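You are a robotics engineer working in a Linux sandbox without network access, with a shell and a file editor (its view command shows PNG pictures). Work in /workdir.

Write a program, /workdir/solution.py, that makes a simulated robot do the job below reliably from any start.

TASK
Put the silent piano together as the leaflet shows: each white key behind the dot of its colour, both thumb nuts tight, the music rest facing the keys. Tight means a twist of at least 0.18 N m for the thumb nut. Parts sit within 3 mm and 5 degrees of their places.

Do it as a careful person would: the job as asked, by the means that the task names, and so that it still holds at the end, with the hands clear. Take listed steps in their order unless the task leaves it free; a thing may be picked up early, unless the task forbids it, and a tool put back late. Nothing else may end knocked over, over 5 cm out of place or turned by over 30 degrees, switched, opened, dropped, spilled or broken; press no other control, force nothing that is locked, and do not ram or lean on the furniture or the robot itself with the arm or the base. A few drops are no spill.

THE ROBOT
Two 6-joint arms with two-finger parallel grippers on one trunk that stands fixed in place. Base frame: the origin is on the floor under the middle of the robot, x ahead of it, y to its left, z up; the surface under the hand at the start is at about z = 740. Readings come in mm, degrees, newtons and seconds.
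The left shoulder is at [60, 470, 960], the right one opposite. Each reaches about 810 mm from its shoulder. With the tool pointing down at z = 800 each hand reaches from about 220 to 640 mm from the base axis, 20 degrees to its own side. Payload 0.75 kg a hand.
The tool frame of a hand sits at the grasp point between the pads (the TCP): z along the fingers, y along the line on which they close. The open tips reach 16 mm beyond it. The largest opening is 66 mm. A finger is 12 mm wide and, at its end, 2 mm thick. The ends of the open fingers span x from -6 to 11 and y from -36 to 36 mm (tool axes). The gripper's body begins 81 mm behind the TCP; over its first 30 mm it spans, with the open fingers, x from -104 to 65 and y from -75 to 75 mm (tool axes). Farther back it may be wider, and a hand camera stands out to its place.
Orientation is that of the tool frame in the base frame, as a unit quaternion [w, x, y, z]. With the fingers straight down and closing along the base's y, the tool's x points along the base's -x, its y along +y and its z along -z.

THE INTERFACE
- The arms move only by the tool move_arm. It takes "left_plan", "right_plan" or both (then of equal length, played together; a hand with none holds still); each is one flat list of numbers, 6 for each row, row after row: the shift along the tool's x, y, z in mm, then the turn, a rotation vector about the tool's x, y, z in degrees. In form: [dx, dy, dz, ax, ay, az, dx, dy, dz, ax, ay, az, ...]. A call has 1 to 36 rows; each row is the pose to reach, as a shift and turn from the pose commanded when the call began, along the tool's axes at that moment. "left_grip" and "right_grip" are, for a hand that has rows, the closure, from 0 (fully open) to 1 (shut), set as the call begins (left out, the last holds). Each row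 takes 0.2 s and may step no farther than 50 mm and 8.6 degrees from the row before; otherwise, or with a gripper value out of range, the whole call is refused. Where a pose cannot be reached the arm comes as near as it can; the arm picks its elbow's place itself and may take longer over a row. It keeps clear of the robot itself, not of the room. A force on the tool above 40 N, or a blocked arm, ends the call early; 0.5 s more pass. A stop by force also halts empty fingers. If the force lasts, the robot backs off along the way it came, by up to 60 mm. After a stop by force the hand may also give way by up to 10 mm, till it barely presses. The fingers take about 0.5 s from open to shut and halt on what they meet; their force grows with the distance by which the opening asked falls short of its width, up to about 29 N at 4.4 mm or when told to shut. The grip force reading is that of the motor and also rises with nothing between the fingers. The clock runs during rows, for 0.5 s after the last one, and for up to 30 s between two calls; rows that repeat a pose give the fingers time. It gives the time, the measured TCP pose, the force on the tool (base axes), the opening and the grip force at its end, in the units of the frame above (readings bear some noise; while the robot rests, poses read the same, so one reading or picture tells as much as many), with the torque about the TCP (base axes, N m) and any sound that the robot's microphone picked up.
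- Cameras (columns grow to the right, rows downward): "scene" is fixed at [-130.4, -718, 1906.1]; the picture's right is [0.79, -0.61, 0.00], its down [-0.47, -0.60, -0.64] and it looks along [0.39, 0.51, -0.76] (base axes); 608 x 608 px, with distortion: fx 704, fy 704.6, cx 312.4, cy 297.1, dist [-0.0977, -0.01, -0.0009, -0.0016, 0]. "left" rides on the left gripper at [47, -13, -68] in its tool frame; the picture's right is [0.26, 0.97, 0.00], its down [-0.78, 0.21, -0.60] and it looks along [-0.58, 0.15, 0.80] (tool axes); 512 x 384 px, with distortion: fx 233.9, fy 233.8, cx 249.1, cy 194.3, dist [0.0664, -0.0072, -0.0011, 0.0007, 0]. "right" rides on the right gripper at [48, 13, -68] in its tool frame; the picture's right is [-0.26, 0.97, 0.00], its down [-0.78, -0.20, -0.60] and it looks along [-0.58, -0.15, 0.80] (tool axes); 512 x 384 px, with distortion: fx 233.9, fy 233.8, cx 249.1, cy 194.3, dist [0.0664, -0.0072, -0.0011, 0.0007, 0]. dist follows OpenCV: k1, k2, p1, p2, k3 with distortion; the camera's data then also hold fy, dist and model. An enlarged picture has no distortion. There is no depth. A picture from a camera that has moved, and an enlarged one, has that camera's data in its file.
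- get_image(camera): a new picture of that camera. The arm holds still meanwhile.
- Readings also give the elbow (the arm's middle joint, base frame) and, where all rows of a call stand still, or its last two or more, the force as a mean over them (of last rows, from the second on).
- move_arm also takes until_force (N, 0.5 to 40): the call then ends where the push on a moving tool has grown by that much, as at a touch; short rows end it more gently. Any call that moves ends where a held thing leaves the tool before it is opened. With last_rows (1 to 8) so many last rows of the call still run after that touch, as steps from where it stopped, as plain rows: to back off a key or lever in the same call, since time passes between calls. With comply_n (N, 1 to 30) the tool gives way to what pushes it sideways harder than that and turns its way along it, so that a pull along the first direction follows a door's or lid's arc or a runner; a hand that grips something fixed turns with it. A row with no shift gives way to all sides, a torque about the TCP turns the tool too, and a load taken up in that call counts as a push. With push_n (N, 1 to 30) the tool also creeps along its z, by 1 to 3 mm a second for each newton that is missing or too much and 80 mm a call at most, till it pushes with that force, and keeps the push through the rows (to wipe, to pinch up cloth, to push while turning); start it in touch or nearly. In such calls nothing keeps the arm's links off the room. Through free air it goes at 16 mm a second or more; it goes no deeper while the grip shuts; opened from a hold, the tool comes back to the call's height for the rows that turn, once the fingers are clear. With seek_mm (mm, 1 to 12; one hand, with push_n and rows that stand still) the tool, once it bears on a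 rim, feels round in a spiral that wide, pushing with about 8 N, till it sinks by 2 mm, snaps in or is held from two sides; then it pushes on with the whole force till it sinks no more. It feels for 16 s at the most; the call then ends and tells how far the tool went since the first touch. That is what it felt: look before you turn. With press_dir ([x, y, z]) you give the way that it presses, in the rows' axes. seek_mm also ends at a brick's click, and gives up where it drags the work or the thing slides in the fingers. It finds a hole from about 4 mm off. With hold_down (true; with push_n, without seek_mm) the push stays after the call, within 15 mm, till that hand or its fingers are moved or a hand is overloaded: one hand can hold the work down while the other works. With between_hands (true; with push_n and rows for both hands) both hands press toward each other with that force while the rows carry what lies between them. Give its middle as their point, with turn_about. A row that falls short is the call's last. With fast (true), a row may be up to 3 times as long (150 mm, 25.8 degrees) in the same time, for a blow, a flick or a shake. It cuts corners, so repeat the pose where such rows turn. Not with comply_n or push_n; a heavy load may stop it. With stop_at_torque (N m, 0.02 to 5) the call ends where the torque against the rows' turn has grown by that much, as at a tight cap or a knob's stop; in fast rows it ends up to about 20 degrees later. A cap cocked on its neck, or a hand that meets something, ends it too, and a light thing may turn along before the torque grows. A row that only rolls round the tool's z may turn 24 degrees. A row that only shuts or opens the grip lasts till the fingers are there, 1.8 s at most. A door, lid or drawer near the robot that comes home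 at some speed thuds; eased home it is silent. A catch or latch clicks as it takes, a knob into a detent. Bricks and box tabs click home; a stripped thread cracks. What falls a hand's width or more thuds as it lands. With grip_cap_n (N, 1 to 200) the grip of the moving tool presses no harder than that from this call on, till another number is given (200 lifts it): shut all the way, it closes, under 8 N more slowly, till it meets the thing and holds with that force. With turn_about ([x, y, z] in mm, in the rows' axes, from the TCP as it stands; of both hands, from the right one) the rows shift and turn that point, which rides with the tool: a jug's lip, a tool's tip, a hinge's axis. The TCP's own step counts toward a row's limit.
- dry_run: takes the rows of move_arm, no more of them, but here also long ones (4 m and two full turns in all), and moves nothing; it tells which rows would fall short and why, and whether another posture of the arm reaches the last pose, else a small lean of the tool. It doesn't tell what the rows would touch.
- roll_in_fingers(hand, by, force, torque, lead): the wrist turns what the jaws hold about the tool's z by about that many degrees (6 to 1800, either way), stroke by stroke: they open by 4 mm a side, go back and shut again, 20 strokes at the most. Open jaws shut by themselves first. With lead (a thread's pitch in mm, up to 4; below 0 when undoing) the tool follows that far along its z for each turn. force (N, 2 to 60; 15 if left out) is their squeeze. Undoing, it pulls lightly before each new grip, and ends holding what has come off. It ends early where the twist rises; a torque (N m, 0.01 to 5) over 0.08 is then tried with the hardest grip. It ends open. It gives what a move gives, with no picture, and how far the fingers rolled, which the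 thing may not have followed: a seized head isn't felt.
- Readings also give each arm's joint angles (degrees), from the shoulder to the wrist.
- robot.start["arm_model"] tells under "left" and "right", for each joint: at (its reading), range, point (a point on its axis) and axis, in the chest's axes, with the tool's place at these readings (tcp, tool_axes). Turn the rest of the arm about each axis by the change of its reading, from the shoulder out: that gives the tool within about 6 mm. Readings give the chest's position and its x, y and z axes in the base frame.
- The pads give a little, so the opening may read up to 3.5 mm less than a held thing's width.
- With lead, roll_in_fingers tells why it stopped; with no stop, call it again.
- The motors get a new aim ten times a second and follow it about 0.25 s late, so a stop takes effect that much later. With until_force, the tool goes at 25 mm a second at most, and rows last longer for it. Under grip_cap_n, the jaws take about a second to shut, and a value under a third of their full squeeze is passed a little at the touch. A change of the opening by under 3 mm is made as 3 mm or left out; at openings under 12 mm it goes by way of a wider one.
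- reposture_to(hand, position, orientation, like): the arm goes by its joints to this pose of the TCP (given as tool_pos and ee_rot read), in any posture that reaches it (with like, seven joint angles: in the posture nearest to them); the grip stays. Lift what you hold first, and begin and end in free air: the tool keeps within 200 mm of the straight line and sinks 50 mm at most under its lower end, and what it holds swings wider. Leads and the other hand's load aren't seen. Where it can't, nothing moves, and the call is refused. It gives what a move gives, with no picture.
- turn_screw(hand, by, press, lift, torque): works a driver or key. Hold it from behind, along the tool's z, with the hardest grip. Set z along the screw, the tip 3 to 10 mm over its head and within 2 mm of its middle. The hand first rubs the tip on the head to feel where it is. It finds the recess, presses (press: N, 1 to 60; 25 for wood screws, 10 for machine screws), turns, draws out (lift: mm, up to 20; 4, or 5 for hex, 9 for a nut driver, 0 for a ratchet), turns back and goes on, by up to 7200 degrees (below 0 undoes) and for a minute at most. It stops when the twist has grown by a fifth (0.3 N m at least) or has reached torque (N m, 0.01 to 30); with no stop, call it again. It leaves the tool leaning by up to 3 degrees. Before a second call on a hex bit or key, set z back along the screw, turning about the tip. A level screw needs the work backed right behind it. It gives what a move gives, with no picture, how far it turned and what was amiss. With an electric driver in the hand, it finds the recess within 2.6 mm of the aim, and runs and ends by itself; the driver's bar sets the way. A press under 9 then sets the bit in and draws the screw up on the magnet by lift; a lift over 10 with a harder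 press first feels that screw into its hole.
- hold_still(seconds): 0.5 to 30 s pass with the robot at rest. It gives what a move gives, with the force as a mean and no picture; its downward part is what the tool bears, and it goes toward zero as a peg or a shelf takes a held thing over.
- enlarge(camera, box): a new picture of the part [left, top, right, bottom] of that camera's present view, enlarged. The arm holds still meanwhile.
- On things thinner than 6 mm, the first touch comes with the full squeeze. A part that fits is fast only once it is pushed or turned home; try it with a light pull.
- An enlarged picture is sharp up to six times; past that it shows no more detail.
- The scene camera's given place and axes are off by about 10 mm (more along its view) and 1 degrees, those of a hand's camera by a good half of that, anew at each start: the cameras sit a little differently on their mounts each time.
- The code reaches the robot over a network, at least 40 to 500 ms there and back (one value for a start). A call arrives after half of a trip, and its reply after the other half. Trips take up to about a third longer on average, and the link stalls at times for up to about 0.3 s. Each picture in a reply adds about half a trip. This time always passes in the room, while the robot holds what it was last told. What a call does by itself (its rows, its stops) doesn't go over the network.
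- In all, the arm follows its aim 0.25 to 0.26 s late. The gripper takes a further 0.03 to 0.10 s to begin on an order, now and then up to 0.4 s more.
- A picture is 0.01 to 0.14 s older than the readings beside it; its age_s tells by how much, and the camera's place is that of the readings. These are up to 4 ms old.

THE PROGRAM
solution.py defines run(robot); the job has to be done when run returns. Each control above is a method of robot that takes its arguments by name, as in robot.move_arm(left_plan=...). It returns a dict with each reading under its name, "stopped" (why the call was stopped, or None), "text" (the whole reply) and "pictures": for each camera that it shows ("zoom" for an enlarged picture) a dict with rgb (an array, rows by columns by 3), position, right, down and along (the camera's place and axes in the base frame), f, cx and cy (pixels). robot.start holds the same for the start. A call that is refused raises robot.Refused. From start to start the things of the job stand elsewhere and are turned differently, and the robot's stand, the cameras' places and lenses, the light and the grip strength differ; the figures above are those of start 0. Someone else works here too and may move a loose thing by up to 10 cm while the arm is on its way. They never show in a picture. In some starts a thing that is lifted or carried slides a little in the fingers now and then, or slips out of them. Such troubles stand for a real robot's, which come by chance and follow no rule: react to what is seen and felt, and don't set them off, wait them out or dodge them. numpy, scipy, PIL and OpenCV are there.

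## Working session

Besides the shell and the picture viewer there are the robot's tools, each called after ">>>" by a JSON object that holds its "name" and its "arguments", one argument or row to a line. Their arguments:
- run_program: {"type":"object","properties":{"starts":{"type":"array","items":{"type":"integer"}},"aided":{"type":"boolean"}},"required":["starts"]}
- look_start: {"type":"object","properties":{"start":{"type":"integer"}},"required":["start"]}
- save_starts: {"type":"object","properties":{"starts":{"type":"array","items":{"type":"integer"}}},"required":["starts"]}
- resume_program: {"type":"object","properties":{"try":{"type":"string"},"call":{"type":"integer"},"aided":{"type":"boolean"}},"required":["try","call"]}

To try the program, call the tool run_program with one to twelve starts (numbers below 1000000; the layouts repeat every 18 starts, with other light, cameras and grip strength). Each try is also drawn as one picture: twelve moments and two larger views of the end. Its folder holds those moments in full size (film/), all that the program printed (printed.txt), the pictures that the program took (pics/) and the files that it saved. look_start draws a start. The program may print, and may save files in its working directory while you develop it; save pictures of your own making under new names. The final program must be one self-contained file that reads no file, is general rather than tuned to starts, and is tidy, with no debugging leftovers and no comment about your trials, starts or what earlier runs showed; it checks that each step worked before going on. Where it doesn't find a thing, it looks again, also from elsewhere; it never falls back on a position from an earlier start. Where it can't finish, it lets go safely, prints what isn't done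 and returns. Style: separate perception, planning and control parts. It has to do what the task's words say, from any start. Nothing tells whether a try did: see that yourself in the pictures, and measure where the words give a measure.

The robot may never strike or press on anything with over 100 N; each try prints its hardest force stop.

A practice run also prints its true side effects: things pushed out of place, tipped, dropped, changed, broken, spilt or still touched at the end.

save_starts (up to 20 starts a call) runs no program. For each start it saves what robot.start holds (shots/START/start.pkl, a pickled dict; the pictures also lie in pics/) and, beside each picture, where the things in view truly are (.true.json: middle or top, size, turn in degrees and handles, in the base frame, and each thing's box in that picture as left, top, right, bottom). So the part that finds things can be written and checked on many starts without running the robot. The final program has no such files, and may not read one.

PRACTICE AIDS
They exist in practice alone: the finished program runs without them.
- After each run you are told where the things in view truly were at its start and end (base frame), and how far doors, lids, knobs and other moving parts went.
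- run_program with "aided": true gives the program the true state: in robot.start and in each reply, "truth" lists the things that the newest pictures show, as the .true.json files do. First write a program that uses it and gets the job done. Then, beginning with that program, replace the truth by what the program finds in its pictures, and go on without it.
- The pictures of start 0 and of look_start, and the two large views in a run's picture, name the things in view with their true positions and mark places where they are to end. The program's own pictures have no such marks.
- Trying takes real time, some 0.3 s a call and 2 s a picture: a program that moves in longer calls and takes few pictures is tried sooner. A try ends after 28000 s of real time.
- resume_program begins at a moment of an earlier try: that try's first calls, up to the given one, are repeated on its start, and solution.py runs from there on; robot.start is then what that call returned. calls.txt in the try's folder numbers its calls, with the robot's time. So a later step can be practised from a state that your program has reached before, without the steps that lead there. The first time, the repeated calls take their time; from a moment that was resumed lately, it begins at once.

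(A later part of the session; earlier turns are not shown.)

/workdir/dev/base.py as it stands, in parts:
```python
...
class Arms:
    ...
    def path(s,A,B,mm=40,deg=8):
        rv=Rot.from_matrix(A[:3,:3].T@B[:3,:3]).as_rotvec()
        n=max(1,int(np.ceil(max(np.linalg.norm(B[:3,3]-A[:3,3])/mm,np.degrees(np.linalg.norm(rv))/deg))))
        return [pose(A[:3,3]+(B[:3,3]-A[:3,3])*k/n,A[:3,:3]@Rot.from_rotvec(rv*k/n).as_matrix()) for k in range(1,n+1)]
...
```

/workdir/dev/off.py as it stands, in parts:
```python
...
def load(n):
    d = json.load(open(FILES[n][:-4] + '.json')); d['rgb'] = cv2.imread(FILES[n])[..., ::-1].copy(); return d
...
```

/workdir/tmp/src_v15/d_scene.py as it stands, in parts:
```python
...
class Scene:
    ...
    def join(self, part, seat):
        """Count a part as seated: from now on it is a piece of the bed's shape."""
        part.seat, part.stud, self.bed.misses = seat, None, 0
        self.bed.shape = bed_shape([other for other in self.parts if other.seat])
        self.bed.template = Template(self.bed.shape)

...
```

View /workdir/runs/029_start109/film.png

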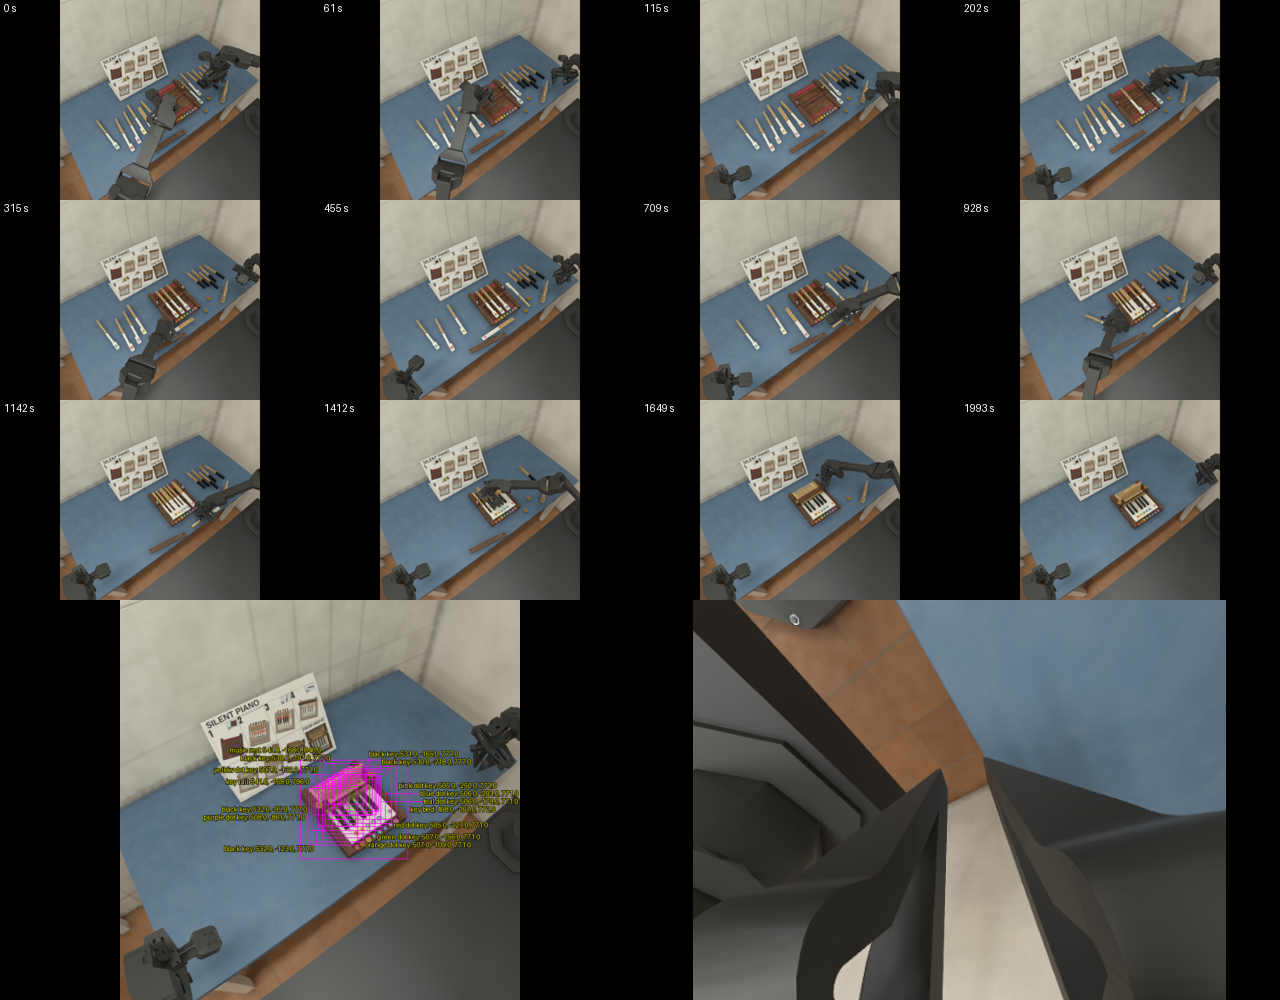

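>>> {"name": "save_starts", "arguments": {
  "starts": [109,119]
}}

```text
shots/109: start.pkl, pics/000_scene.true.json, pics/000_right.true.json, pics/000_left.true.json
shots/119: start.pkl, pics/000_scene.true.json, pics/000_right.true.json, pics/000_left.true.json
```

```bash
cd /workdir && cat tmp/mz.py; python3 - <<'EOF'
import glob,os,json
fs=sorted(glob.glob('runs/029_start109/pics/*_zoom.png'),key=lambda f:int(os.path.basename(f).split('_')[0]))
calls=[l.split() for l in open('runs/029_start109/calls.txt') if 'enlarge' in l]
print(len(fs),len(calls))
out=[]
for f,c in zip(fs,calls):
    d=json.load(open(f[:-4]+'.json'))
    if 200<float(c[1])<1300: out.append('%s@%d(%d,%d,%d)'%(os.path.basename(f).split('_')[0],float(c[1]),*d['position']))
print(' '.join(out))
EOF
```

```text
import sys, os, cv2, numpy as np, glob
w=int(sys.argv[1]); ims=[]
for arg in sys.argv[2:]:
    run,ns=arg.split(':'); d='/workdir/runs/'+run
    fs=dict(sorted((int(os.path.basename(f).split('_')[0]),f) for f in glob.glob(d+'/pics/*_zoom.png')))
    for r in ns.split(','):
        lo,hi=map(int,(r.split('-')*2)[:2])
        for n in fs:
            if lo<=n<=hi:
                im=cv2.imread(fs[n]); im=cv2.resize(im,(w,int(w*im.shape[0]/im.shape[1])),interpolation=cv2.INTER_AREA)
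                cv2.putText(im,'%s:%d'%(run.split('start')[1],n),(2,12),0,0.45,(0,255,255),1); ims.append(im)
c=max(1,1536//w)
while len(ims)%c: ims.append(ims[0]*0)
cv2.imwrite('/workdir/tmp/v.png',np.vstack([np.hstack(ims[i:i+c]) for i in range(0,len(ims),c)]))
226 226
106@204(551,-336,844) 108@208(562,-217,891) 114@218(563,-218,879) 116@221(563,-217,871) 120@225(563,-218,862) 124@231(562,-217,888) 126@237(493,-10,878) 131@242(493,-12,858) 133@246(489,-125,904) 135@248(488,-124,890) 137@250(488,-124,878) 142@256(488,-124,902) 145@266(521,94,873) 149@271(544,95,876) 154@279(541,93,850) 160@285(506,52,865) 162@289(403,52,1051) 164@293(437,56,872) 169@299(435,46,851) 176@315(375,-16,878) 178@319(416,29,1058) 181@331(392,6,1076) 184@336(334,-43,1061) 186@339(406,-198,1049) 190@361(435,121,971) 194@389(489,196,869) 197@396(528,194,868) 203@404(529,198,866) 206@414(304,85,903) 209@422(233,-152,895) 216@436(235,-103,893) 221@448(448,-332,875) 225@459(508,256,866) 229@471(546,230,836) 234@483(495,267,878) 237@490(566,250,871) 240@496(509,262,867) 243@503(509,256,860) 247@509(534,250,859) 250@515(510,255,857) 254@528(501,224,866) 257@532(511,240,875) 263@541(509,233,876) 268@551(417,118,865) 270@554(427,87,992) 274@569(375,126,873) 278@582(433,144,883) 282@588(432,142,878) 284@595(355,95,901) 288@605(369,-156,870) 298@624(356,94,902) 301@632(396,-145,872) 308@646(382,-101,869) 313@658(315,-252,873) 316@668(378,-14,890) 321@675(377,-16,887) 327@690(432,48,862) 330@698(317,-211,880) 335@710(293,-246,879) 339@721(318,-194,875) 341@727(470,-332,881) 346@736(467,-330,861) 349@744(533,-92,901) 352@747(533,-95,884) 354@750(534,-95,879) 358@755(535,-96,904) 360@760(448,0,879) 363@765(456,0,879) 368@773(455,0,857) 370@778(517,-264,907) 374@785(516,-264,890) 377@787(516,-264,879) 381@793(514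,-265,904) 384@802(570,136,871) 387@807(528,155,873) 396@824(374,97,1008) 399@833(545,150,871) 402@837(524,141,875) 406@844(524,140,870) 411@851(482,104,862) 414@862(471,44,877) 417@867(476,51,872) 423@877(482,50,854) 426@881(472,-152,901) 429@886(474,-152,888) 431@888(473,-152,875) 435@893(475,-151,910) 438@903(569,333,873) 441@910(541,344,870) 444@915(558,350,878) 448@921(558,350,854) 454@929(503,116,870) 457@941(473,47,878) 460@945(481,48,875) 466@955(481,50,854) 468@960(474,-197,898) 473@969(473,-192,888) 479@978(472,-191,887) 481@980(472,-193,875) 485@985(471,-193,902) 586@1188(326,-259,1018) 590@1206(309,-217,877) 594@1216(338,-187,883) 599@1224(338,-188,862) 602@1237(576,-246,909) 606@1244(573,-247,891) 608@1248(573,-246,891) 610@1251(573,-246,877) 614@1256(574,-247,912) 616@1261(413,-299,999) 620@1273(591,-609,881) 624@1279(590,-609,858) 628@1294(588,-178,905) 630@1297(589,-178,889)
```

```bash
cd /workdir && sed -n 198,293p src/i_job.py; sed -n 1225,1390p solution.py
```

```text
    def survey(self):
        super().survey()
        self.home = level(self.scene.bed.pose)

    def close_on(self, arm, part, grasp):
        """Bring the open fingers beside a part and shut them on it."""
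        tool, outward, correction = grasp.tool(part.pose), part.pose[:3, :3] @ grasp.outward, np.zeros(3)
        for height, allowed in ((25.0, 2.2), (14.0, 2.8), (14.0, 4.5)):
            arm.ease(pose(correction) @ tool, height, outward)
            miss = (arm.tool() - tool)[:3, 3]
            if np.linalg.norm(miss) < allowed and abs(miss @ outward) < 3.3:
                break
            correction -= np.clip(0.4 * miss, -1.5, 1.5)
        else:
            raise Trouble(f"the fingers didn't get beside the {part.name}")
        arm.grip(0.0)
        if not -4.5 < arm.opening - grasp.width < 2.5:
            if arm.opening < 1.0 and part.loose():
                part.lose()
            arm.grip(grasp.opening)
            raise Trouble(f"the fingers didn't close on the {part.name}")
        across_pads = to_vector(inverse(arm.tool()) @ tool) * (1, 0, 1, 0, 1, 0)
        part.holder, part.grasp, part.in_hand, part.misses = arm.hand, grasp, from_vector(across_pads) @ inverse(grasp.hold), 0
        part.failures[arm.hand, grasp] -= 1

    def fetch(self, pick):
        """Take a part from where it lies and see how it sits in the fingers."""
        scene, part, grasp, arm = self.scene, pick.part, pick.grasp, self.arms[pick.hand]
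        planned = part.pose
        part.failures[arm.hand, grasp] += 1
        self.travel(arm, arm.chain.joints(grasp.tool(planned, HOVER)), grasp.opening)
        picture = arm.picture()
        scene.confirm(picture, part)
        within_reach = arm.chain.slack(arm.chain.joints(grasp.tool(part.pose))) > 0
        if max(gap(planned, part.pose)) > 6 or not within_reach or scene.watch(picture, but=part):
            part.failures[arm.hand, grasp] -= 0.8
            raise Trouble(f"the {part.name} or its neighbour has moved")
        part.last_pose = part.pose
        self.close_on(arm, part, grasp)
        arm.rise(16.0 if part.flat() else HOVER)
        scene.measure_hold(arm.picture(), part, fair_share=0.6)

    def hand_over(self, part):
        """Pass a part that is held by a side or its bottom to the other hand, a step toward turning it upright."""
        scene, giver, held = self.scene, self.arms[part.holder], part.grasp
        plan = Planner(scene).exchange(part, Hold(giver.hand, held, inverse(part.in_hand), 0.0))
        if plan.pose is None or part.misses >= TRIES_PER_HOLD:
            part.misses += 1
            return self.set_down(part, part.last_pose)
        taker, grasp = self.arms[plan.hand], plan.grasp
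        part.misses += 1
        part.failures[taker.hand, grasp] += 1
        self.travel(giver, giver.chain.joints(plan.pose @ inverse(part.in_hand)))
        scene.measure_hold(giver.picture(), part)
        way_out = pose(STANDOFF * part.pose[:3, :3] @ held.outward) @ giver.goal()
        self.go(taker, taker.chain.joints(grasp.tool(part.pose, STANDOFF)), grasp.opening + 14)
        try:
            taker.slide(grasp.tool(part.pose, HOVER + 10))
            scene.sight_offered(taker.picture(), part)
            self.close_on(taker, part, grasp)
        except Trouble:
            taker.grip(grasp.opening + 14)
            taker.slide(grasp.tool(part.pose, STANDOFF))
            raise
        giver.grip(held.opening + 10)
        giver.slide(way_out)
        self.park(giver)
        scene.measure_hold(taker.picture(), part)

    def let_go(self, arm, part):
        part.pose, part.holder = arm.tool() @ part.in_hand, None
        arm.grip(part.grasp.release)
        arm.rise(HOVER)

    def set_down(self, part, spot):
        """Lay the held part on the table. If it doesn't come to lie flat there, look what is in the way."""
        scene, arm = self.scene, self.arms[part.holder]
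        part.failures[arm.hand, part.grasp] += part.misses
        part.relays += 1
        scene.bad_spots.append(apply(spot, part.shape.middle))
        self.travel(arm, arm.chain.joints(raised(spot, 14.0) @ inverse(part.in_hand)))
        arm.slide(raised(spot, -1.0) @ inverse(part.in_hand), 4.0)
        self.let_go(arm, part)
        part.pose = level(part.pose) if stands_flat(spot) else part.pose
        with suppress(Trouble):
            scene.confirm(arm.picture(), part)
        if part.pose is None or (stands_flat(spot) and not part.flat()):
            for picture in self.views_of(part.shape.padded(60, 40), spot, 1):
                scene.review(picture)
            raise Trouble(f"the {part.name} doesn't lie as it was put down")
        scene.bad_spots.pop()

    def sight_on_bed(self, arm, part):
        picture = arm.picture()
        self.scene.measure_hold(picture, part)
        self.scene.follow_bed(picture)
        busy = cv2.blur(np.float32(picture.odds()[IVORY:].max(0) > 0.3), (17, 17))[picture.cells(pixels)] > 0.15
        known = np.any([part.covers(points, 15) for part in self.parts if part.loose()] or [shown & False], axis=0)
        return np.where(shown, np.where(busy & ~known, 0.65, 0.2), 1.0)

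    def identify(self, picture, model, guess):
        """Fit a part like `model` near a guess. Returns the fit and, for a white key, its note if that shows:
        of the one that the dot names and those of like hue, the one whose shape fits best."""
        spread = self.ROUGH * (4 if model is self.bed else 1) + self.calibration.spread(picture.hand, picture.q, guess)
        start = model.template.polish(picture, guess, spread)
        note = dot_colour(picture, start) if model.kind == "white" else None
        rivals = [model] if note is None else [self.white_keys[(note + step) % 8] for step in (0, -1, 1)]
        fits = {part: Fit(picture, part.shape, guess, 4 * spread, self.bodies(part), start) for part in rivals}
        best = max(fits, key=lambda part: fits[part].merit() * (1.0 if part is rivals[0] else 0.8))
        return fits[best], None if note is None else best.note

    def discover(self, picture, kind):
        """Look all over a picture for the missing parts of a kind; yields each with its fit.

        What looks right but isn't shown well enough is noted as a hint for the next view,
        and so is the former place of a white key that turns up elsewhere.
        """
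        missing = [part for part in self.missing() if part.kind == kind]
        known = [part for part in self.parts if part.loose()]

        def free(places):
            near = np.linalg.norm(places - picture.pose[:3, 3], axis=1) < 620
            return near & ~np.any([part.covers(places) for part in known] or [~near], axis=0)

        model = self.white_keys[1] if kind == "white" else missing[0]
        guesses = model.template.candidates(picture, model.template.on_table(picture, free), len(missing) + (5 if kind == "rest" else 2))
        sightings = [self.identify(picture, model, guess) for guess in guesses if not self.explained(model, guess)]
        for fit, note in sorted(sightings, key=lambda sighting: -sighting[0].credit()):
            waiting = [part for part in missing if part.pose is None]
            if not waiting or self.explained(model, fit.pose):
                continue
            part = next((part for part in waiting + [key for key in self.white_keys if key in known and note is not None]
                         if part.note == note), None)
            shown, agreement = (part or model).template.support(picture, fit.pose)
            if part and fit.pinned and fit.share > 0.58 and agreement > 0.3 and shown.min() > 0.3 and shown.mean() > 0.45:
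                self.hints += [(fit.count, part, part.pose)] * (part in known)
                part.pose = fit.pose
                yield part, fit
            elif fit.count > 30 and fit.share > 0.4 and agreement > 0.5:
                self.hints.append((fit.count, model, fit.pose))

    def study(self, picture):
        """Use a picture of the untouched table to calibrate the arms and to find the parts."""
        calibration = self.calibration
        for kinds in (("bed",), STEPS):
            self.place(picture)
            for part in [part for part in self.parts if part.kind in kinds and part.pose is not None]:
                spread = calibration.spread(picture.hand, picture.q, part.pose, part.landmark)
                fit, gone = self.track(picture, part, 2 * spread + self.AT_REST / 4)
                if fit:
                    calibration.add(picture, part.landmark, fit)
                elif gone:
                    part.lose()
            for kind in kinds:
                if any(part.kind == kind for part in self.missing()) and (kind == "bed" or self.bed.pose is not None):
                    for part, fit in self.discover(picture, kind):
                        part.landmark = calibration.new_landmark(fit.pose)
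                        calibration.add(picture, part.landmark, fit)
            calibration.solve()
        self.place(picture)

    def place(self, picture):
        """Bring the parts and a picture's camera up to date with the calibration."""
        for part in self.parts:
            if part.pose is not None:
                part.pose = self.calibration.landmarks[part.landmark]
        self.forget_twins()
        picture.place(self.chains[picture.hand], int(4 + 3 * self.calibration.doubt(picture.hand)))

    def watch(self, picture, but=None):
        """Check the loose parts that a picture shows; tells whether one of them is gone."""
        missing = self.missing()
        for part in [part for part in self.parts if part.loose() and part.flat() and part is not but]:
            fit, gone = self.track(picture, part, self.AT_REST)
            if gone:
                part.lose()
            elif fit and fit.pinned and but is None:
                part.pose = level(fit.pose)
        return self.missing() != missing

    def review(self, picture):
        """Use a picture, once the arms are calibrated, to see what has moved and what was missing."""
        self.watch(picture)
        self.forget_twins()
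        for kind in ("bed",) + STEPS:
            for part in [part for part in self.missing() if part.kind == kind]:
                if part.pose is None and (kind == "bed" or part.last_pose is None):
                    list(self.discover(picture, kind))
                elif part.pose is None and self.bed.pose is not None:
                    self.find_again(picture, part)

    def find_again(self, picture, part):
        """Look for a lost part, which may lie any way up: on the table, on other things or on its pins."""
        news, relief, guesses = picture.news(self.bodies()), Relief(self, without=[part]), []

        def near(places):
            return np.linalg.norm(places - picture.pose[:3, 3], axis=1) < 620

        for lie in part.lies:
            last = part.last_pose @ inverse(lie.pose)
            for batches, spread in ((lie.template.on_table(news, near), self.FALLEN), (relief.draped(lie.shape, last), self.PERCHED)):
                guesses += [(lie, T, spread) for T in lie.template.candidates(news, batches, 2)]
        fits = [self.fit_lying(picture, news, part, *guess) for guess in guesses]
        fits = [fit for fit in fits if self.plausible(picture, news, part, fit)]
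        if fits:
            fits += self.fits_any_way_up(picture, news, part, max(fits, key=Fit.credit).pose)
        fits += self.fits_on_pins(picture, part, part.last_pose)
        fit = max((fit for fit in fits if self.plausible(picture, news, part, fit)), key=Fit.credit, default=None)
        if fit is not None and fit.share > 0.65 and part.template.support(picture, fit.pose)[0].min() > 0.5:
            part.pose = fit.pose
        elif fit is not None:
            self.hints.append((fit.count, part, fit.pose))

    def fits_on_pins(self, picture, part, T):
        """Fits of a part on the pins of the seats near T. Few edges show there, so a clean fit counts for more."""
        guesses = [(seat, seat.nearest(self.bed.pose, T)) for seat in self.open_seats(part)]
        fits = [self.close_fit(picture, part, raised(guess, share * seat.depth), seat.spread)
                for seat, guess in guesses if gap(guess, T)[0] < 60 for share in (0, 0.4, 0.8)]
        for fit in fits:
            fit.prior = 2.6 if fit.share > 0.8 else 1.0
        return fits

    def fit_lying(self, picture, news, part, lie, T, spread):
        """Fit a part that lies in a certain way, with that way's axes within `spread` of T."""
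        start, to_part = lie.template.polish(news, T, spread), adjoint(inverse(lie.pose))
        fit = self.close_fit(picture, part, T @ lie.pose, to_part @ spread @ to_part.T, start @ lie.pose)
        fit.prior = (1.0 if lie is part.lies[0] else 0.87) * (0.92 if spread is self.PERCHED else 1.0)
        return fit

    def fits_any_way_up(self, picture, news, part, T):
        """Fits of a part in all its ways of lying, at about the place that the pose T gives it."""
        axes = T @ inverse(part.nearest_lie(T[2, :3]).pose)
        places = [(axes, self.PERCHED)] + [(level(axes), self.NUDGED)] * int(axes[2, 3] < TABLE_Z + 12)
        if part.kind == "nut":
            places += [(places[-1][0] @ turn("z", yaw), self.NUDGED) for yaw in range(30, 180, 30)]
        return [self.fit_lying(picture, news, part, lie, *place) for lie in part.lies for place in places]

    def plausible(self, picture, news, part, fit):
        """Whether a fit shows a lost part rather than something known."""
        lie = part.nearest_lie(fit.pose[2, :3])
        T = fit.pose @ inverse(lie.pose)
        inside = apply(T, lie.template.points[lie.template.materials != TABLE] - 5 * UP)
        overlap = max((shape.contains(apply(inverse(at), inside), 0).mean() for shape, at in self.bodies()), default=0)
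        ends = part.shape.middle + part.shape.extent * np.array([(0, -1, 0), (0, 1, 0)])
        double = any(np.abs(picture.pixels_of(apply(other.pose, ends)) - picture.pixels_of(apply(fit.pose, ends))).max() < 9
                     for other in self.parts if other.loose() and other.kind == part.kind)
        dotted = part.kind == "white" and lie is part.lies[0]
        least_agreement = -0.2 if fit.count > 60 and fit.share > 0.85 else 0.3
        return fit.pinned and fit.count > 18 and fit.share > 0.45 and overlap < 0.3 and not double \
            and lie.template.support(news, T)[1] > least_agreement \
            and not (dotted and dot_colour(picture, fit.pose) not in (None, part.note))

    def pinned_seat(self, part):
        """The seat whose pins a loose part has in its holes, if there is one."""
        for seat in self.open_seats(part):
            offsets = seat.offsets(self.bed.pose, part.pose)
            if np.abs(offsets[:, :2]).max() < 2 and offsets[:, 2].max() < seat.depth - 4 and lean_of(part.pose) < 15:
                return seat
        return None

    # ----- from close by -----
```

```bash
cd /workdir && python3 tmp/mz.py 384 029_start109:194-284
```

```text
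(no output)
```

View /workdir/tmp/v.png

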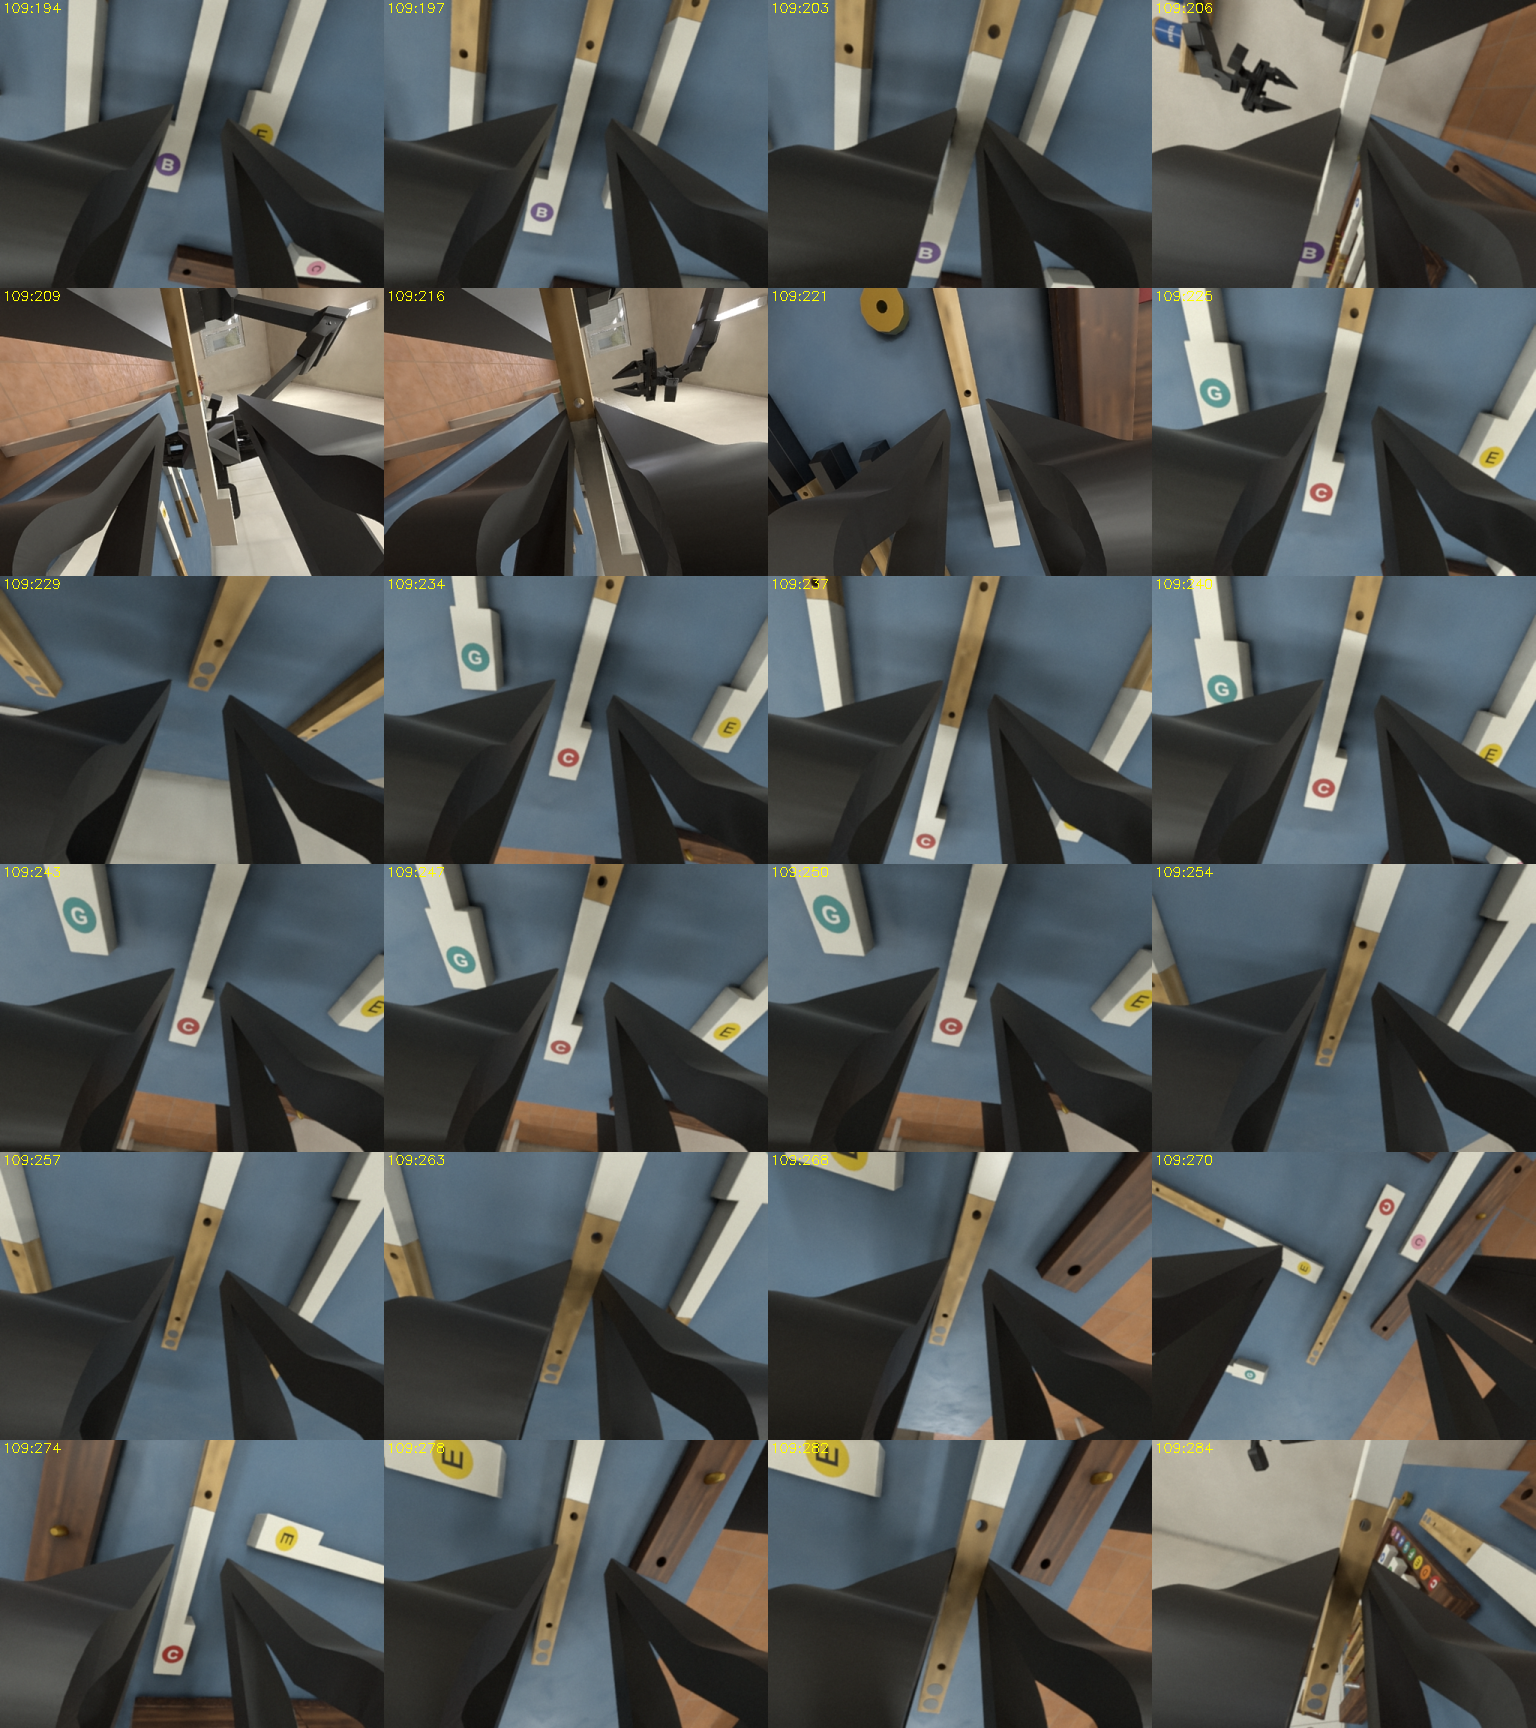

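```bash
cd /workdir && grep -n "def dot_colour" -A22 solution.py; grep -n "def confirm" -A26 solution.py; grep -n "def track" -A14 solution.py; grep -n "def forget_twins" -A14 solution.py; grep -n "def white_key" -A24 solution.py; grep -n "^class Part" -A70 solution.py; grep -n "^DOT_\|^KEY_\|^WHITE" solution.py
```

```text
959:def dot_colour(picture, T):
960-    """Which dot a white key at about this pose carries; None if its head doesn't show."""
961-    pixels = picture.pixels_of(apply(T, grid(np.arange(-10.0, 11), DOT_Y + np.arange(-8.0, 9), [KEY_HEIGHT])))
962-    if not picture.shows(pixels).all():
963-        return None
964-    tones = tone(picture.smooth[picture.cells(pixels)])
965-    hues = tones[:, :2] - np.median(tones[tones[:, 2] >= np.percentile(tones[:, 2], 85), :2], axis=0)
966-    hues = hues[(np.linalg.norm(hues, axis=1) > 0.09) & (np.linalg.norm(tones - tone(COLOURS[TABLE]), axis=1) > 0.1)]
967-    if len(hues) < 60:
968-        return None
969-    votes = np.bincount((unit(hues) @ unit(tone(COLOURS[DOT:])[:, :2]).T).argmax(1), minlength=8)
970-    return int(votes.argmax()) if votes.max() > 0.5 * len(hues) else None
971-
972-
973-# ======================================================================
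974-# Perception: calibrating the arms, and keeping track of the parts
975-# ======================================================================
976-
977-class Calibration:
978-    """Finds the arms' errors from repeated sightings of parts that lie still on the table."""
979-
980-    PRIOR = np.array([0.5, 0.5, 0.5, 1.4, 1.6, 2.0, 4.0, 5.0, 4.0, 0.4, 0.4, 0.4, 2.0, 2.0, 2.5, 0.3, 0.5, 0.1])
981-    MODEL_ERROR = spread_of(0.3, 0.3, 0.5, 0.2, 0.2, 0.1)
1399:    def confirm(self, picture, part):
1400-        """Sharpen the pose of a part that lies still; it is lost if the picture shows that it isn't there."""
1401-        fit = self.refit(picture, part, level(part.pose), self.AT_REST) if part.flat() else None
1402-        if fit is None or fit.share < 0.85:
1403-            unmoved = self.close_fit(picture, part, part.pose, self.AT_REST)
1404-            others = [unmoved, *self.fits_any_way_up(picture, picture, part, part.pose), *self.fits_on_pins(picture, part, part.pose)]
1405-            fit = max((other for other in others if other.share > 0.55 and other.merit() > (1.1 * fit.merit() if fit else 18)),
1406-                      key=Fit.credit, default=fit)
1407-            if fit is None and (len(unmoved.edges.ids) > 45 or unmoved.share < 0.4):
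1408-                part.lose()
1409-                raise Trouble(f"the {part.name} isn't where it was")
1410-        part.pose = part.pose if fit is None else fit.pose
1411-
1412-    def sight_offered(self, picture, part):
1413-        """Sharpen the pose of a part in one hand as the other hand's camera sees it."""
1414-        lie = part.nearest_lie(apply(inverse(part.pose), picture.pose[:3, 3]))
1415-        fit = max(self.close_fit(picture, part, part.pose, self.OFFERED),
1416-                  self.fit_lying(picture, picture, part, lie, part.pose @ inverse(lie.pose), self.OFFERED), key=Fit.merit)
1417-        if fit.count >= 25 and fit.share > 0.5:
1418-            part.pose = fit.pose
1419-
1420-    def follow_bed(self, picture):
1421-        """Follow the bed, which the work shifts a little, as far as a picture shows it."""
1422-        bed, guess = self.bed, level(self.bed.pose)
1423-        fit = self.close_fit(picture, bed, guess, self.AT_REST)
1424-        if fit.share < 0.5 and len(fit.edges.ids) > 70:
1425-            nudged = self.close_fit(picture, bed, guess, self.NUDGED, bed.template.polish(picture, guess, self.NUDGED))
1177:    def track(self, picture, part, spread):
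1178-        """Fit a part near where it is thought to be. Returns the fit if it is good, and
1179-        whether the picture shows that the part is gone."""
1180-        if part.template.support(picture, part.pose)[0].max() < 0.3:
1181-            return None, False
1182-        blur = np.sqrt(spread[0, 0] + spread[1, 1] + 4 * spread[5, 5])
1183-        start = part.template.polish(picture, part.pose, spread) if blur > 4 else None
1184-        fit = Fit(picture, part.shape, part.pose, spread, self.bodies(part), start)
1185-        shown, agreement = part.template.support(picture, fit.pose)
1186-        if fit.share > 0.55 and agreement > 0.2:
1187-            return fit, False
1188-        return None, shown.mean() > 0.5 and len(fit.edges.ids) > 25 and fit.share < 0.35 and agreement < 0
1189-
1190-    def explained(self, model, T):
1191-        """Whether a part at T would lie largely where known parts are."""
1195:    def forget_twins(self):
1196-        """Two parts that turn out to lie at one place were one part, seen twice: look for both anew."""
1197-        pairs = combinations([part for part in self.parts if part.loose() and part.flat()], 2)
1198-        for twins in [(a, b) for a, b in pairs if a.kind == b.kind and gap(a.pose, b.pose)[0] < 9]:
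1199-            for part in twins:
1200-                part.pose = part.last_pose = None
1201-
1202-    def next_hint(self):
1203-        """The corners of the likeliest thing that was glimpsed and is still unexplained."""
1204-        kinds = [part.kind for part in self.missing()]
1205-        self.hints = [(count, model, T) for count, model, T in self.hints if model.kind in kinds and not self.explained(model, T)]
1206-        if not self.hints:
1207-            return None
1208-        _, model, T = max(self.hints, key=lambda hint: hint[0])
1209-        self.hints = [hint for hint in self.hints if gap(hint[2], T)[0] > 25]
388:def white_key_shape(note):
389-    width, head = stem_width(note), head_offset(note)
390-    return Shape(key_tail(width) + [
391-        box((-width / 2, width / 2), (-87, -8), (0, KEY_HEIGHT), IVORY, bevel=0.4),
392-        box((head - 11.25, head + 11.25), (-134, -87), (0, KEY_HEIGHT), IVORY, bevel=0.4),
393-        disc(head, DOT_Y, KEY_HEIGHT, 16.9, DOT + note)])
394-
395-
396-def black_key_shape():
397-    return Shape(key_tail(12.4) + [box((-6.2, 6.2), (-85, -8), (0, KEY_HEIGHT), EBONY),
398-                                   box((-5.1, 5.1), (-80, -8), (KEY_HEIGHT, 26), EBONY)])
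399-
400-
401-def rail_shape():
402-    solids = [box((-122, 122), (-14, 14), (0, RAIL_HEIGHT), WALNUT, bevel=1.0)]
403-    for side in (-1, 1):
404-        solids += [disc(side * STUD_X, 0, RAIL_HEIGHT, 7.7, HOLE),
405-                   post(side * PEG_X, 0, (RAIL_HEIGHT, PEG_TOP), 6, HOLE, False), disc(side * PEG_X, 0, PEG_TOP, 3.5, BRASS)]
406-    return Shape(solids)
407-
408-
409-def nut_shape():
410-    """A knurled head on a collar."""
411-    under = [post(0, 0, (-COLLAR_HEIGHT - 0.5, -COLLAR_HEIGHT), NUT_SIZE, BRASS), post(0, 0, (-COLLAR_HEIGHT, 0), COLLAR_SIZE, BRASS),
412-             disc(0, 0, 0, 6.2, HOLE)]
--
554:def white_key_grasps(note):
555-    head = [Grasp((head_offset(note), -100, 8.5), yaw, tilt, 22.5, 3.5) for yaw in (90, -90) for tilt in (-25, 0, 22, 35)]
556-    return key_grasps(stem_width(note), 8.5, (-68, -52, -36, -20, 28, 38, 54, 92), 1.0) + head \
557-        + key_rescues([(y, stem_width(note), KEY_HEIGHT) for y in (-65, -35, 20, 50, 90)])
558-
559-
560-@lru_cache
561-def black_key_grasps():
562-    return key_grasps(12.4, 9.5, (-72, -52, -36, -20, 28, 38, 54, 92), 2.5) \
563-        + key_rescues([(y, 12.4, 26.0 if y < 0 else KEY_HEIGHT) for y in (-62, -28, 22, 55, 92)])
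564-
565-
566-def rail_grasps():
567-    by_peg = [Grasp((x, 0, RAIL_HEIGHT + 1.5), yaw, tilt, 6.0, 4.0, exact=False)
568-              for x in (-PEG_X, PEG_X) for yaw in (90, -90) for tilt in (-12, 0, 12)]
569-    fallen = [grasp for x in (-88, -25, 25, 88) for grasp in rescue_grasps(shift(x, 0, RAIL_HEIGHT / 2), 28.0, RAIL_HEIGHT)]
570-    return by_peg + fallen + [Grasp((x, 0, 3.0), yaw, tilt, 28.0, (x / 50) ** 2 + abs(tilt - 15) / 50)
571-                     for x in range(-80, 81, 20) for yaw in (0, 180) for tilt in (-25, -12, 0, 12, 22, 30, 38)]
572-
573-
574-def rest_grasps():
575-    by_ledge = [grasp for x in (-62, -30, 30, 62) for grasp in rescue_grasps(shift(x, 2, 5), 28.0, 10.0, [90])]
576-    return by_ledge + [Grasp((x, 13, 66), yaw, tilt, 5.0, abs(x) / 50 + abs(tilt - 32) / 50)
577-            for x in (-55, -28, 0, 28, 55) for yaw in (0, 180) for tilt in (-30, -15, 0, 15, 30, 42, 52)]
578-
1043:class Part:
1044-    """A thing of the kit. `pose` is None while it is not known where it is."""
1045-
1046-    def __init__(self, name, kind, shape, grasps=(), note=None):
1047-        self.name, self.kind, self.note, self.shape, self.template = name, kind, note, shape, Template(shape)
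1048-        self.grasps = [grasp for grasp in grasps if not shape.contains(apply(grasp.hold, hand_points(grasp.opening)[1]), 4).any()]
1049-        self.failures, self.relays, self.misses = Counter(), 0, 0
1050-        self.pose = self.last_pose = self.landmark = None
1051-        self.holder = self.grasp = self.in_hand = self.seat = self.stud = None
1052-
1053-    @cached_property
1054-    def lies(self):
1055-        """The ways in which the part may come to rest after a fall."""
1056-        poses = self.shape.lies()
1057-        return [Lie(T, shape, Template(shape)) for T, shape in zip(poses, map(self.shape.moved, poses))]
1058-
1059-    def nearest_lie(self, up):
1060-        """The way of lying that comes nearest to having this direction of the part up."""
1061-        return max(self.lies, key=lambda lie: lie.pose[2, :3] @ up)
1062-
1063-    def touch(self, grasp):
1064-        """The hold that has the shut fingertips on the part's face, over the place of a grasp."""
1065-        tips = apply(grasp.hold @ PAD, (0, 0, 0))
1066-        depth = cast([(self.shape, np.eye(4))], tips + 1e3 * grasp.outward, -1e3 * grasp.outward[None])[0][0]
1067-        return pose(1e3 * (1 - min(depth, 1)) * grasp.outward) @ grasp.hold
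1068-
1069-    def loose(self):
1070-        return self.pose is not None and not (self.holder or self.seat or self.stud)
1071-
1072-    def flat(self):
1073-        """Whether it stands on the table the right way up."""
1074-        return stands_flat(self.pose)
1075-
1076-    def lose(self):
1077-        self.last_pose = self.last_pose if self.pose is None else self.pose
1078-        self.pose = self.holder = None
1079-
1080-    def covers(self, points, margin=0.0):
1081-        """Which points lie over the part, seen from above."""
1082-        local = apply(inverse(self.pose), points) - self.shape.middle
1083-        return (np.abs(local[..., :2]) < self.shape.extent[:2] + margin).all(-1)
1084-
1085-
1086-class TableMap:
1087-    """Where the table top is, and what stands tall behind the bed (the leaflet)."""
1088-
1089-    CELL = 5.0
1090-    XS, YS = np.arange(100.0, 1000.0, CELL), np.arange(-850.0, 850.0, CELL)
1091-    CELLS = grid(XS, YS, [TABLE_Z])
1092-
1093-    def __init__(self, pictures, scene):
1094-        bare = np.zeros(len(self.CELLS), bool)
1095-        for picture in pictures:
1096-            picture.pose = scene.chains[picture.hand].camera(picture.q)
1097-            bare |= (picture.odds()[TABLE][picture.cells(picture.pixels_of(self.CELLS))] > 0.5) \
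1098-                & (np.linalg.norm(self.CELLS - picture.pose[:3, 3], axis=1) < 750)
1099-        bare = cv2.morphologyEx(self.image(bare), cv2.MORPH_OPEN, np.ones((3, 3), np.uint8))
1100-        parts = self.image(np.any([part.covers(self.CELLS, 18) for part in scene.parts if part.pose is not None], axis=0))
1101-        _, labels = cv2.connectedComponents(bare | parts)
1102-        patch = np.isin(labels, labels[parts > 0])
1103-        top = np.zeros_like(bare)
1104-        cv2.fillConvexPoly(top, cv2.convexHull(cv2.findNonZero(bare * patch)), 1)
1105-        self.inland = self.CELL * (cv2.distanceTransform(top, cv2.DIST_L2, 3) - cv2.distanceTransform(1 - top, cv2.DIST_L2, 3))
1106-        behind = self.CELLS - scene.bed.pose[:3, 3]
1107-        unexplained = self.image((behind[:, 0] > 130) & (np.abs(behind[:, 1]) < 380)) & (1 - (bare | parts))
1108-        tall = cv2.morphologyEx(unexplained, cv2.MORPH_OPEN, np.ones((9, 9), np.uint8))
1109-        self.heights = np.minimum(5 * self.CELL * cv2.distanceTransform(tall, cv2.DIST_L2, 3), 450)
1110-
1111-    def image(self, cells):
1112-        return cells.reshape(len(self.XS), len(self.YS)).astype(np.uint8)
1113-
228:DOT_NAMES = ("red", "orange", "yellow", "green", "teal", "blue", "purple", "pink")
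237:WHITE_PINS, BLACK_PINS = (0, 2, 4, 5, 7, 9, 11, 12), (1, 3, 6, 8, 10)
239:KEY_SEAT, KEY_HEIGHT = 23.5, 15.0
243:DOT_Y = -114.0
```

```bash
cd /workdir && awk '$2>984 && $2<1030 || $2>1160 && $2<1226 {printf "%s:%s:%s ", $1,$2,substr($4,1,4)}' runs/029_start109/calls.txt; echo; sed -n '/^class Rig/,/def search/p' solution.py | head -90; python3 tmp/mz.py 384 029_start109:176-190,335-339,586-599; python3 - <<'EOF'
import cv2,glob,numpy as np
a=cv2.imread('tmp/v.png'); fs=sorted(glob.glob('runs/029_start109/film/*.png'))
b=np.hstack([cv2.resize(cv2.imread(f)[170:430,240:608],(768,542),interpolation=cv2.INTER_CUBIC) for f in (fs[7],fs[8])])
cv2.imwrite('tmp/v.png',np.vstack([a,b]))
EOF
```

```text
434:985.7:move 435:985.9:enla 436:993.1:move 437:997.6:move 438:998.6:move 439:1000.7:move 440:1001.6:repo 441:1003.1:move 442:1005.1:move 443:1006.0:move 444:1008.2:move 445:1009.1:repo 446:1010.6:move 447:1012.6:move 448:1013.4:move 449:1015.6:move 450:1016.5:repo 451:1018.0:move 452:1024.1:move 453:1025.8:move 454:1026.7:move 455:1028.8:move 456:1029.7:repo 519:1160.1:repo 520:1161.6:move 521:1163.4:move 522:1164.3:move 523:1166.8:move 524:1167.7:repo 525:1169.1:move 526:1175.2:move 527:1177.0:move 528:1177.8:move 529:1180.1:move 530:1182.2:move 531:1183.9:move 532:1188.2:move 533:1188.3:enla 534:1204.3:move 535:1206.4:move 536:1206.5:enla 537:1208.6:move 538:1214.6:move 539:1216.3:move 540:1216.5:enla 541:1220.1:move 542:1222.4:move 543:1223.4:move 544:1224.7:move 545:1224.8:enla 
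class Rig:
    """Both arms and the scene they work in."""

    CELLS = grid(np.arange(220.0, 821, 30), np.arange(-720.0, 721, 30), [TABLE_Z])

    def __init__(self, robot):
        self.arms = {hand: Arm(robot, hand) for hand in HANDS}
        self.scene = Scene({hand: arm.chain for hand, arm in self.arms.items()})
        self.views = {hand: Views(arm.chain, arm.side) for hand, arm in self.arms.items()}
        self.lenses, self.survey_pictures = {}, []
        self.sought = self.unseen = self.used = None

    def travel(self, arm, goal, opening=None):
        """Go to a posture by a free way, with the other arm out of the way."""
        for other in self.arms.values():
            if other is not arm:
                self.park(other)
        self.go(arm, goal, opening)

    def go(self, arm, goal, opening=None):
        load = self.scene.held()
        load = load if load and load.holder == arm.hand else None
        wary, plain = Relief(self.scene, reserved=self.scene.berths()), Relief(self.scene)
        margins = () if load is None else (90.0, 55.0, 28.0) if load.kind == "nut" else (55.0, 28.0)
        choices = [(wary, margin) for margin in margins] + [(wary, None), (plain, None)]
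        ways = (route(arm.chain, relief, arm.q, arm.in_reach(goal), max(arm.opening, opening or 0), load, margin)
                for relief, margin in choices)
        way = next((way for way in ways if way is not None), None)
        if way is None:
            raise Trouble(f"no free way for the {arm.hand} arm")
        arm.follow(way, 22.0 if load else 36.0, **(arm.closure(opening) if opening else {}))
        if load:
            load.pose = arm.tool() @ load.in_hand

    def park(self, arm):
        place = np.array([300.0, arm.side * 470.0, 960.0])
        if np.linalg.norm(arm.tool()[:3, 3] - place) > 60:
            goal = arm.chain.joints(pointing(place, 180))
            self.go(arm, np.r_[goal[:5], np.clip(arm.q[5], -150, 150)])

    def look_from(self, arm, posture):
        self.travel(arm, posture, Arm.WIDEST)
        picture = self.lenses[arm.hand] = arm.picture()
        if self.scene.table is None:
            self.scene.study(picture)
            self.survey_pictures.append(picture.table_only())
        else:
            self.scene.review(picture)
        return picture

    def best_view(self, points, interest, used):
        """The free arm and the unused posture that would show the most of interest."""
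        held = self.scene.held()
        worth = {hand: views.worth(self.lenses[hand], points, interest, self.arms[hand].q) * ~used[hand]
                 for hand, views in self.views.items() if not (held and held.holder == hand)}
        hand = max(worth, key=lambda hand: worth[hand].max())
        best = worth[hand].argmax()
        used[hand] |= self.views[hand].travel(self.views[hand].postures[best]) < 25
        return self.arms[hand], self.views[hand].postures[best]

    def no_views(self):
        return {hand: np.zeros(len(views.postures), bool) for hand, views in self.views.items()}

    def views_of(self, shape, T, count):
        """Pictures of a shape at T from one place after another."""
        points, used = apply(T, underside(shape)), self.no_views()
        for _ in range(count):
            arm, posture = self.best_view(points, np.ones(len(points)), used)
            self.travel(arm, posture, Arm.WIDEST)
            yield arm.picture()

    def survey(self):
        """Calibrate both arms on the bed, then look around until every part is found."""
        scene = self.scene
        for arm in self.arms.values():
            arm.grip(Arm.WIDEST)
            self.lenses[arm.hand] = arm.picture()
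        interest = np.exp(-((self.CELLS[:, 0] - 450) / 220) ** 2 - (self.CELLS[:, 1] / 200) ** 2)
        for arm in self.arms.values():
            views = self.views[arm.hand]
            used = np.zeros(len(views.postures), bool)
            for _ in range(12):
                sightings = sum(hand == arm.hand and landmark == scene.bed.landmark
                                for hand, _, landmark, *_ in scene.calibration.sightings)
                if scene.bed.pose is None:
                    sight = views.sight(self.lenses[arm.hand], self.CELLS, 520)
                    best = (sight @ interest).argmax()
                    interest[sight[best]] *= 0.5
                elif sightings < 2 or scene.calibration.doubt(arm.hand) > 0.6:
                    best = self.telling_view(arm, used, sightings)
```

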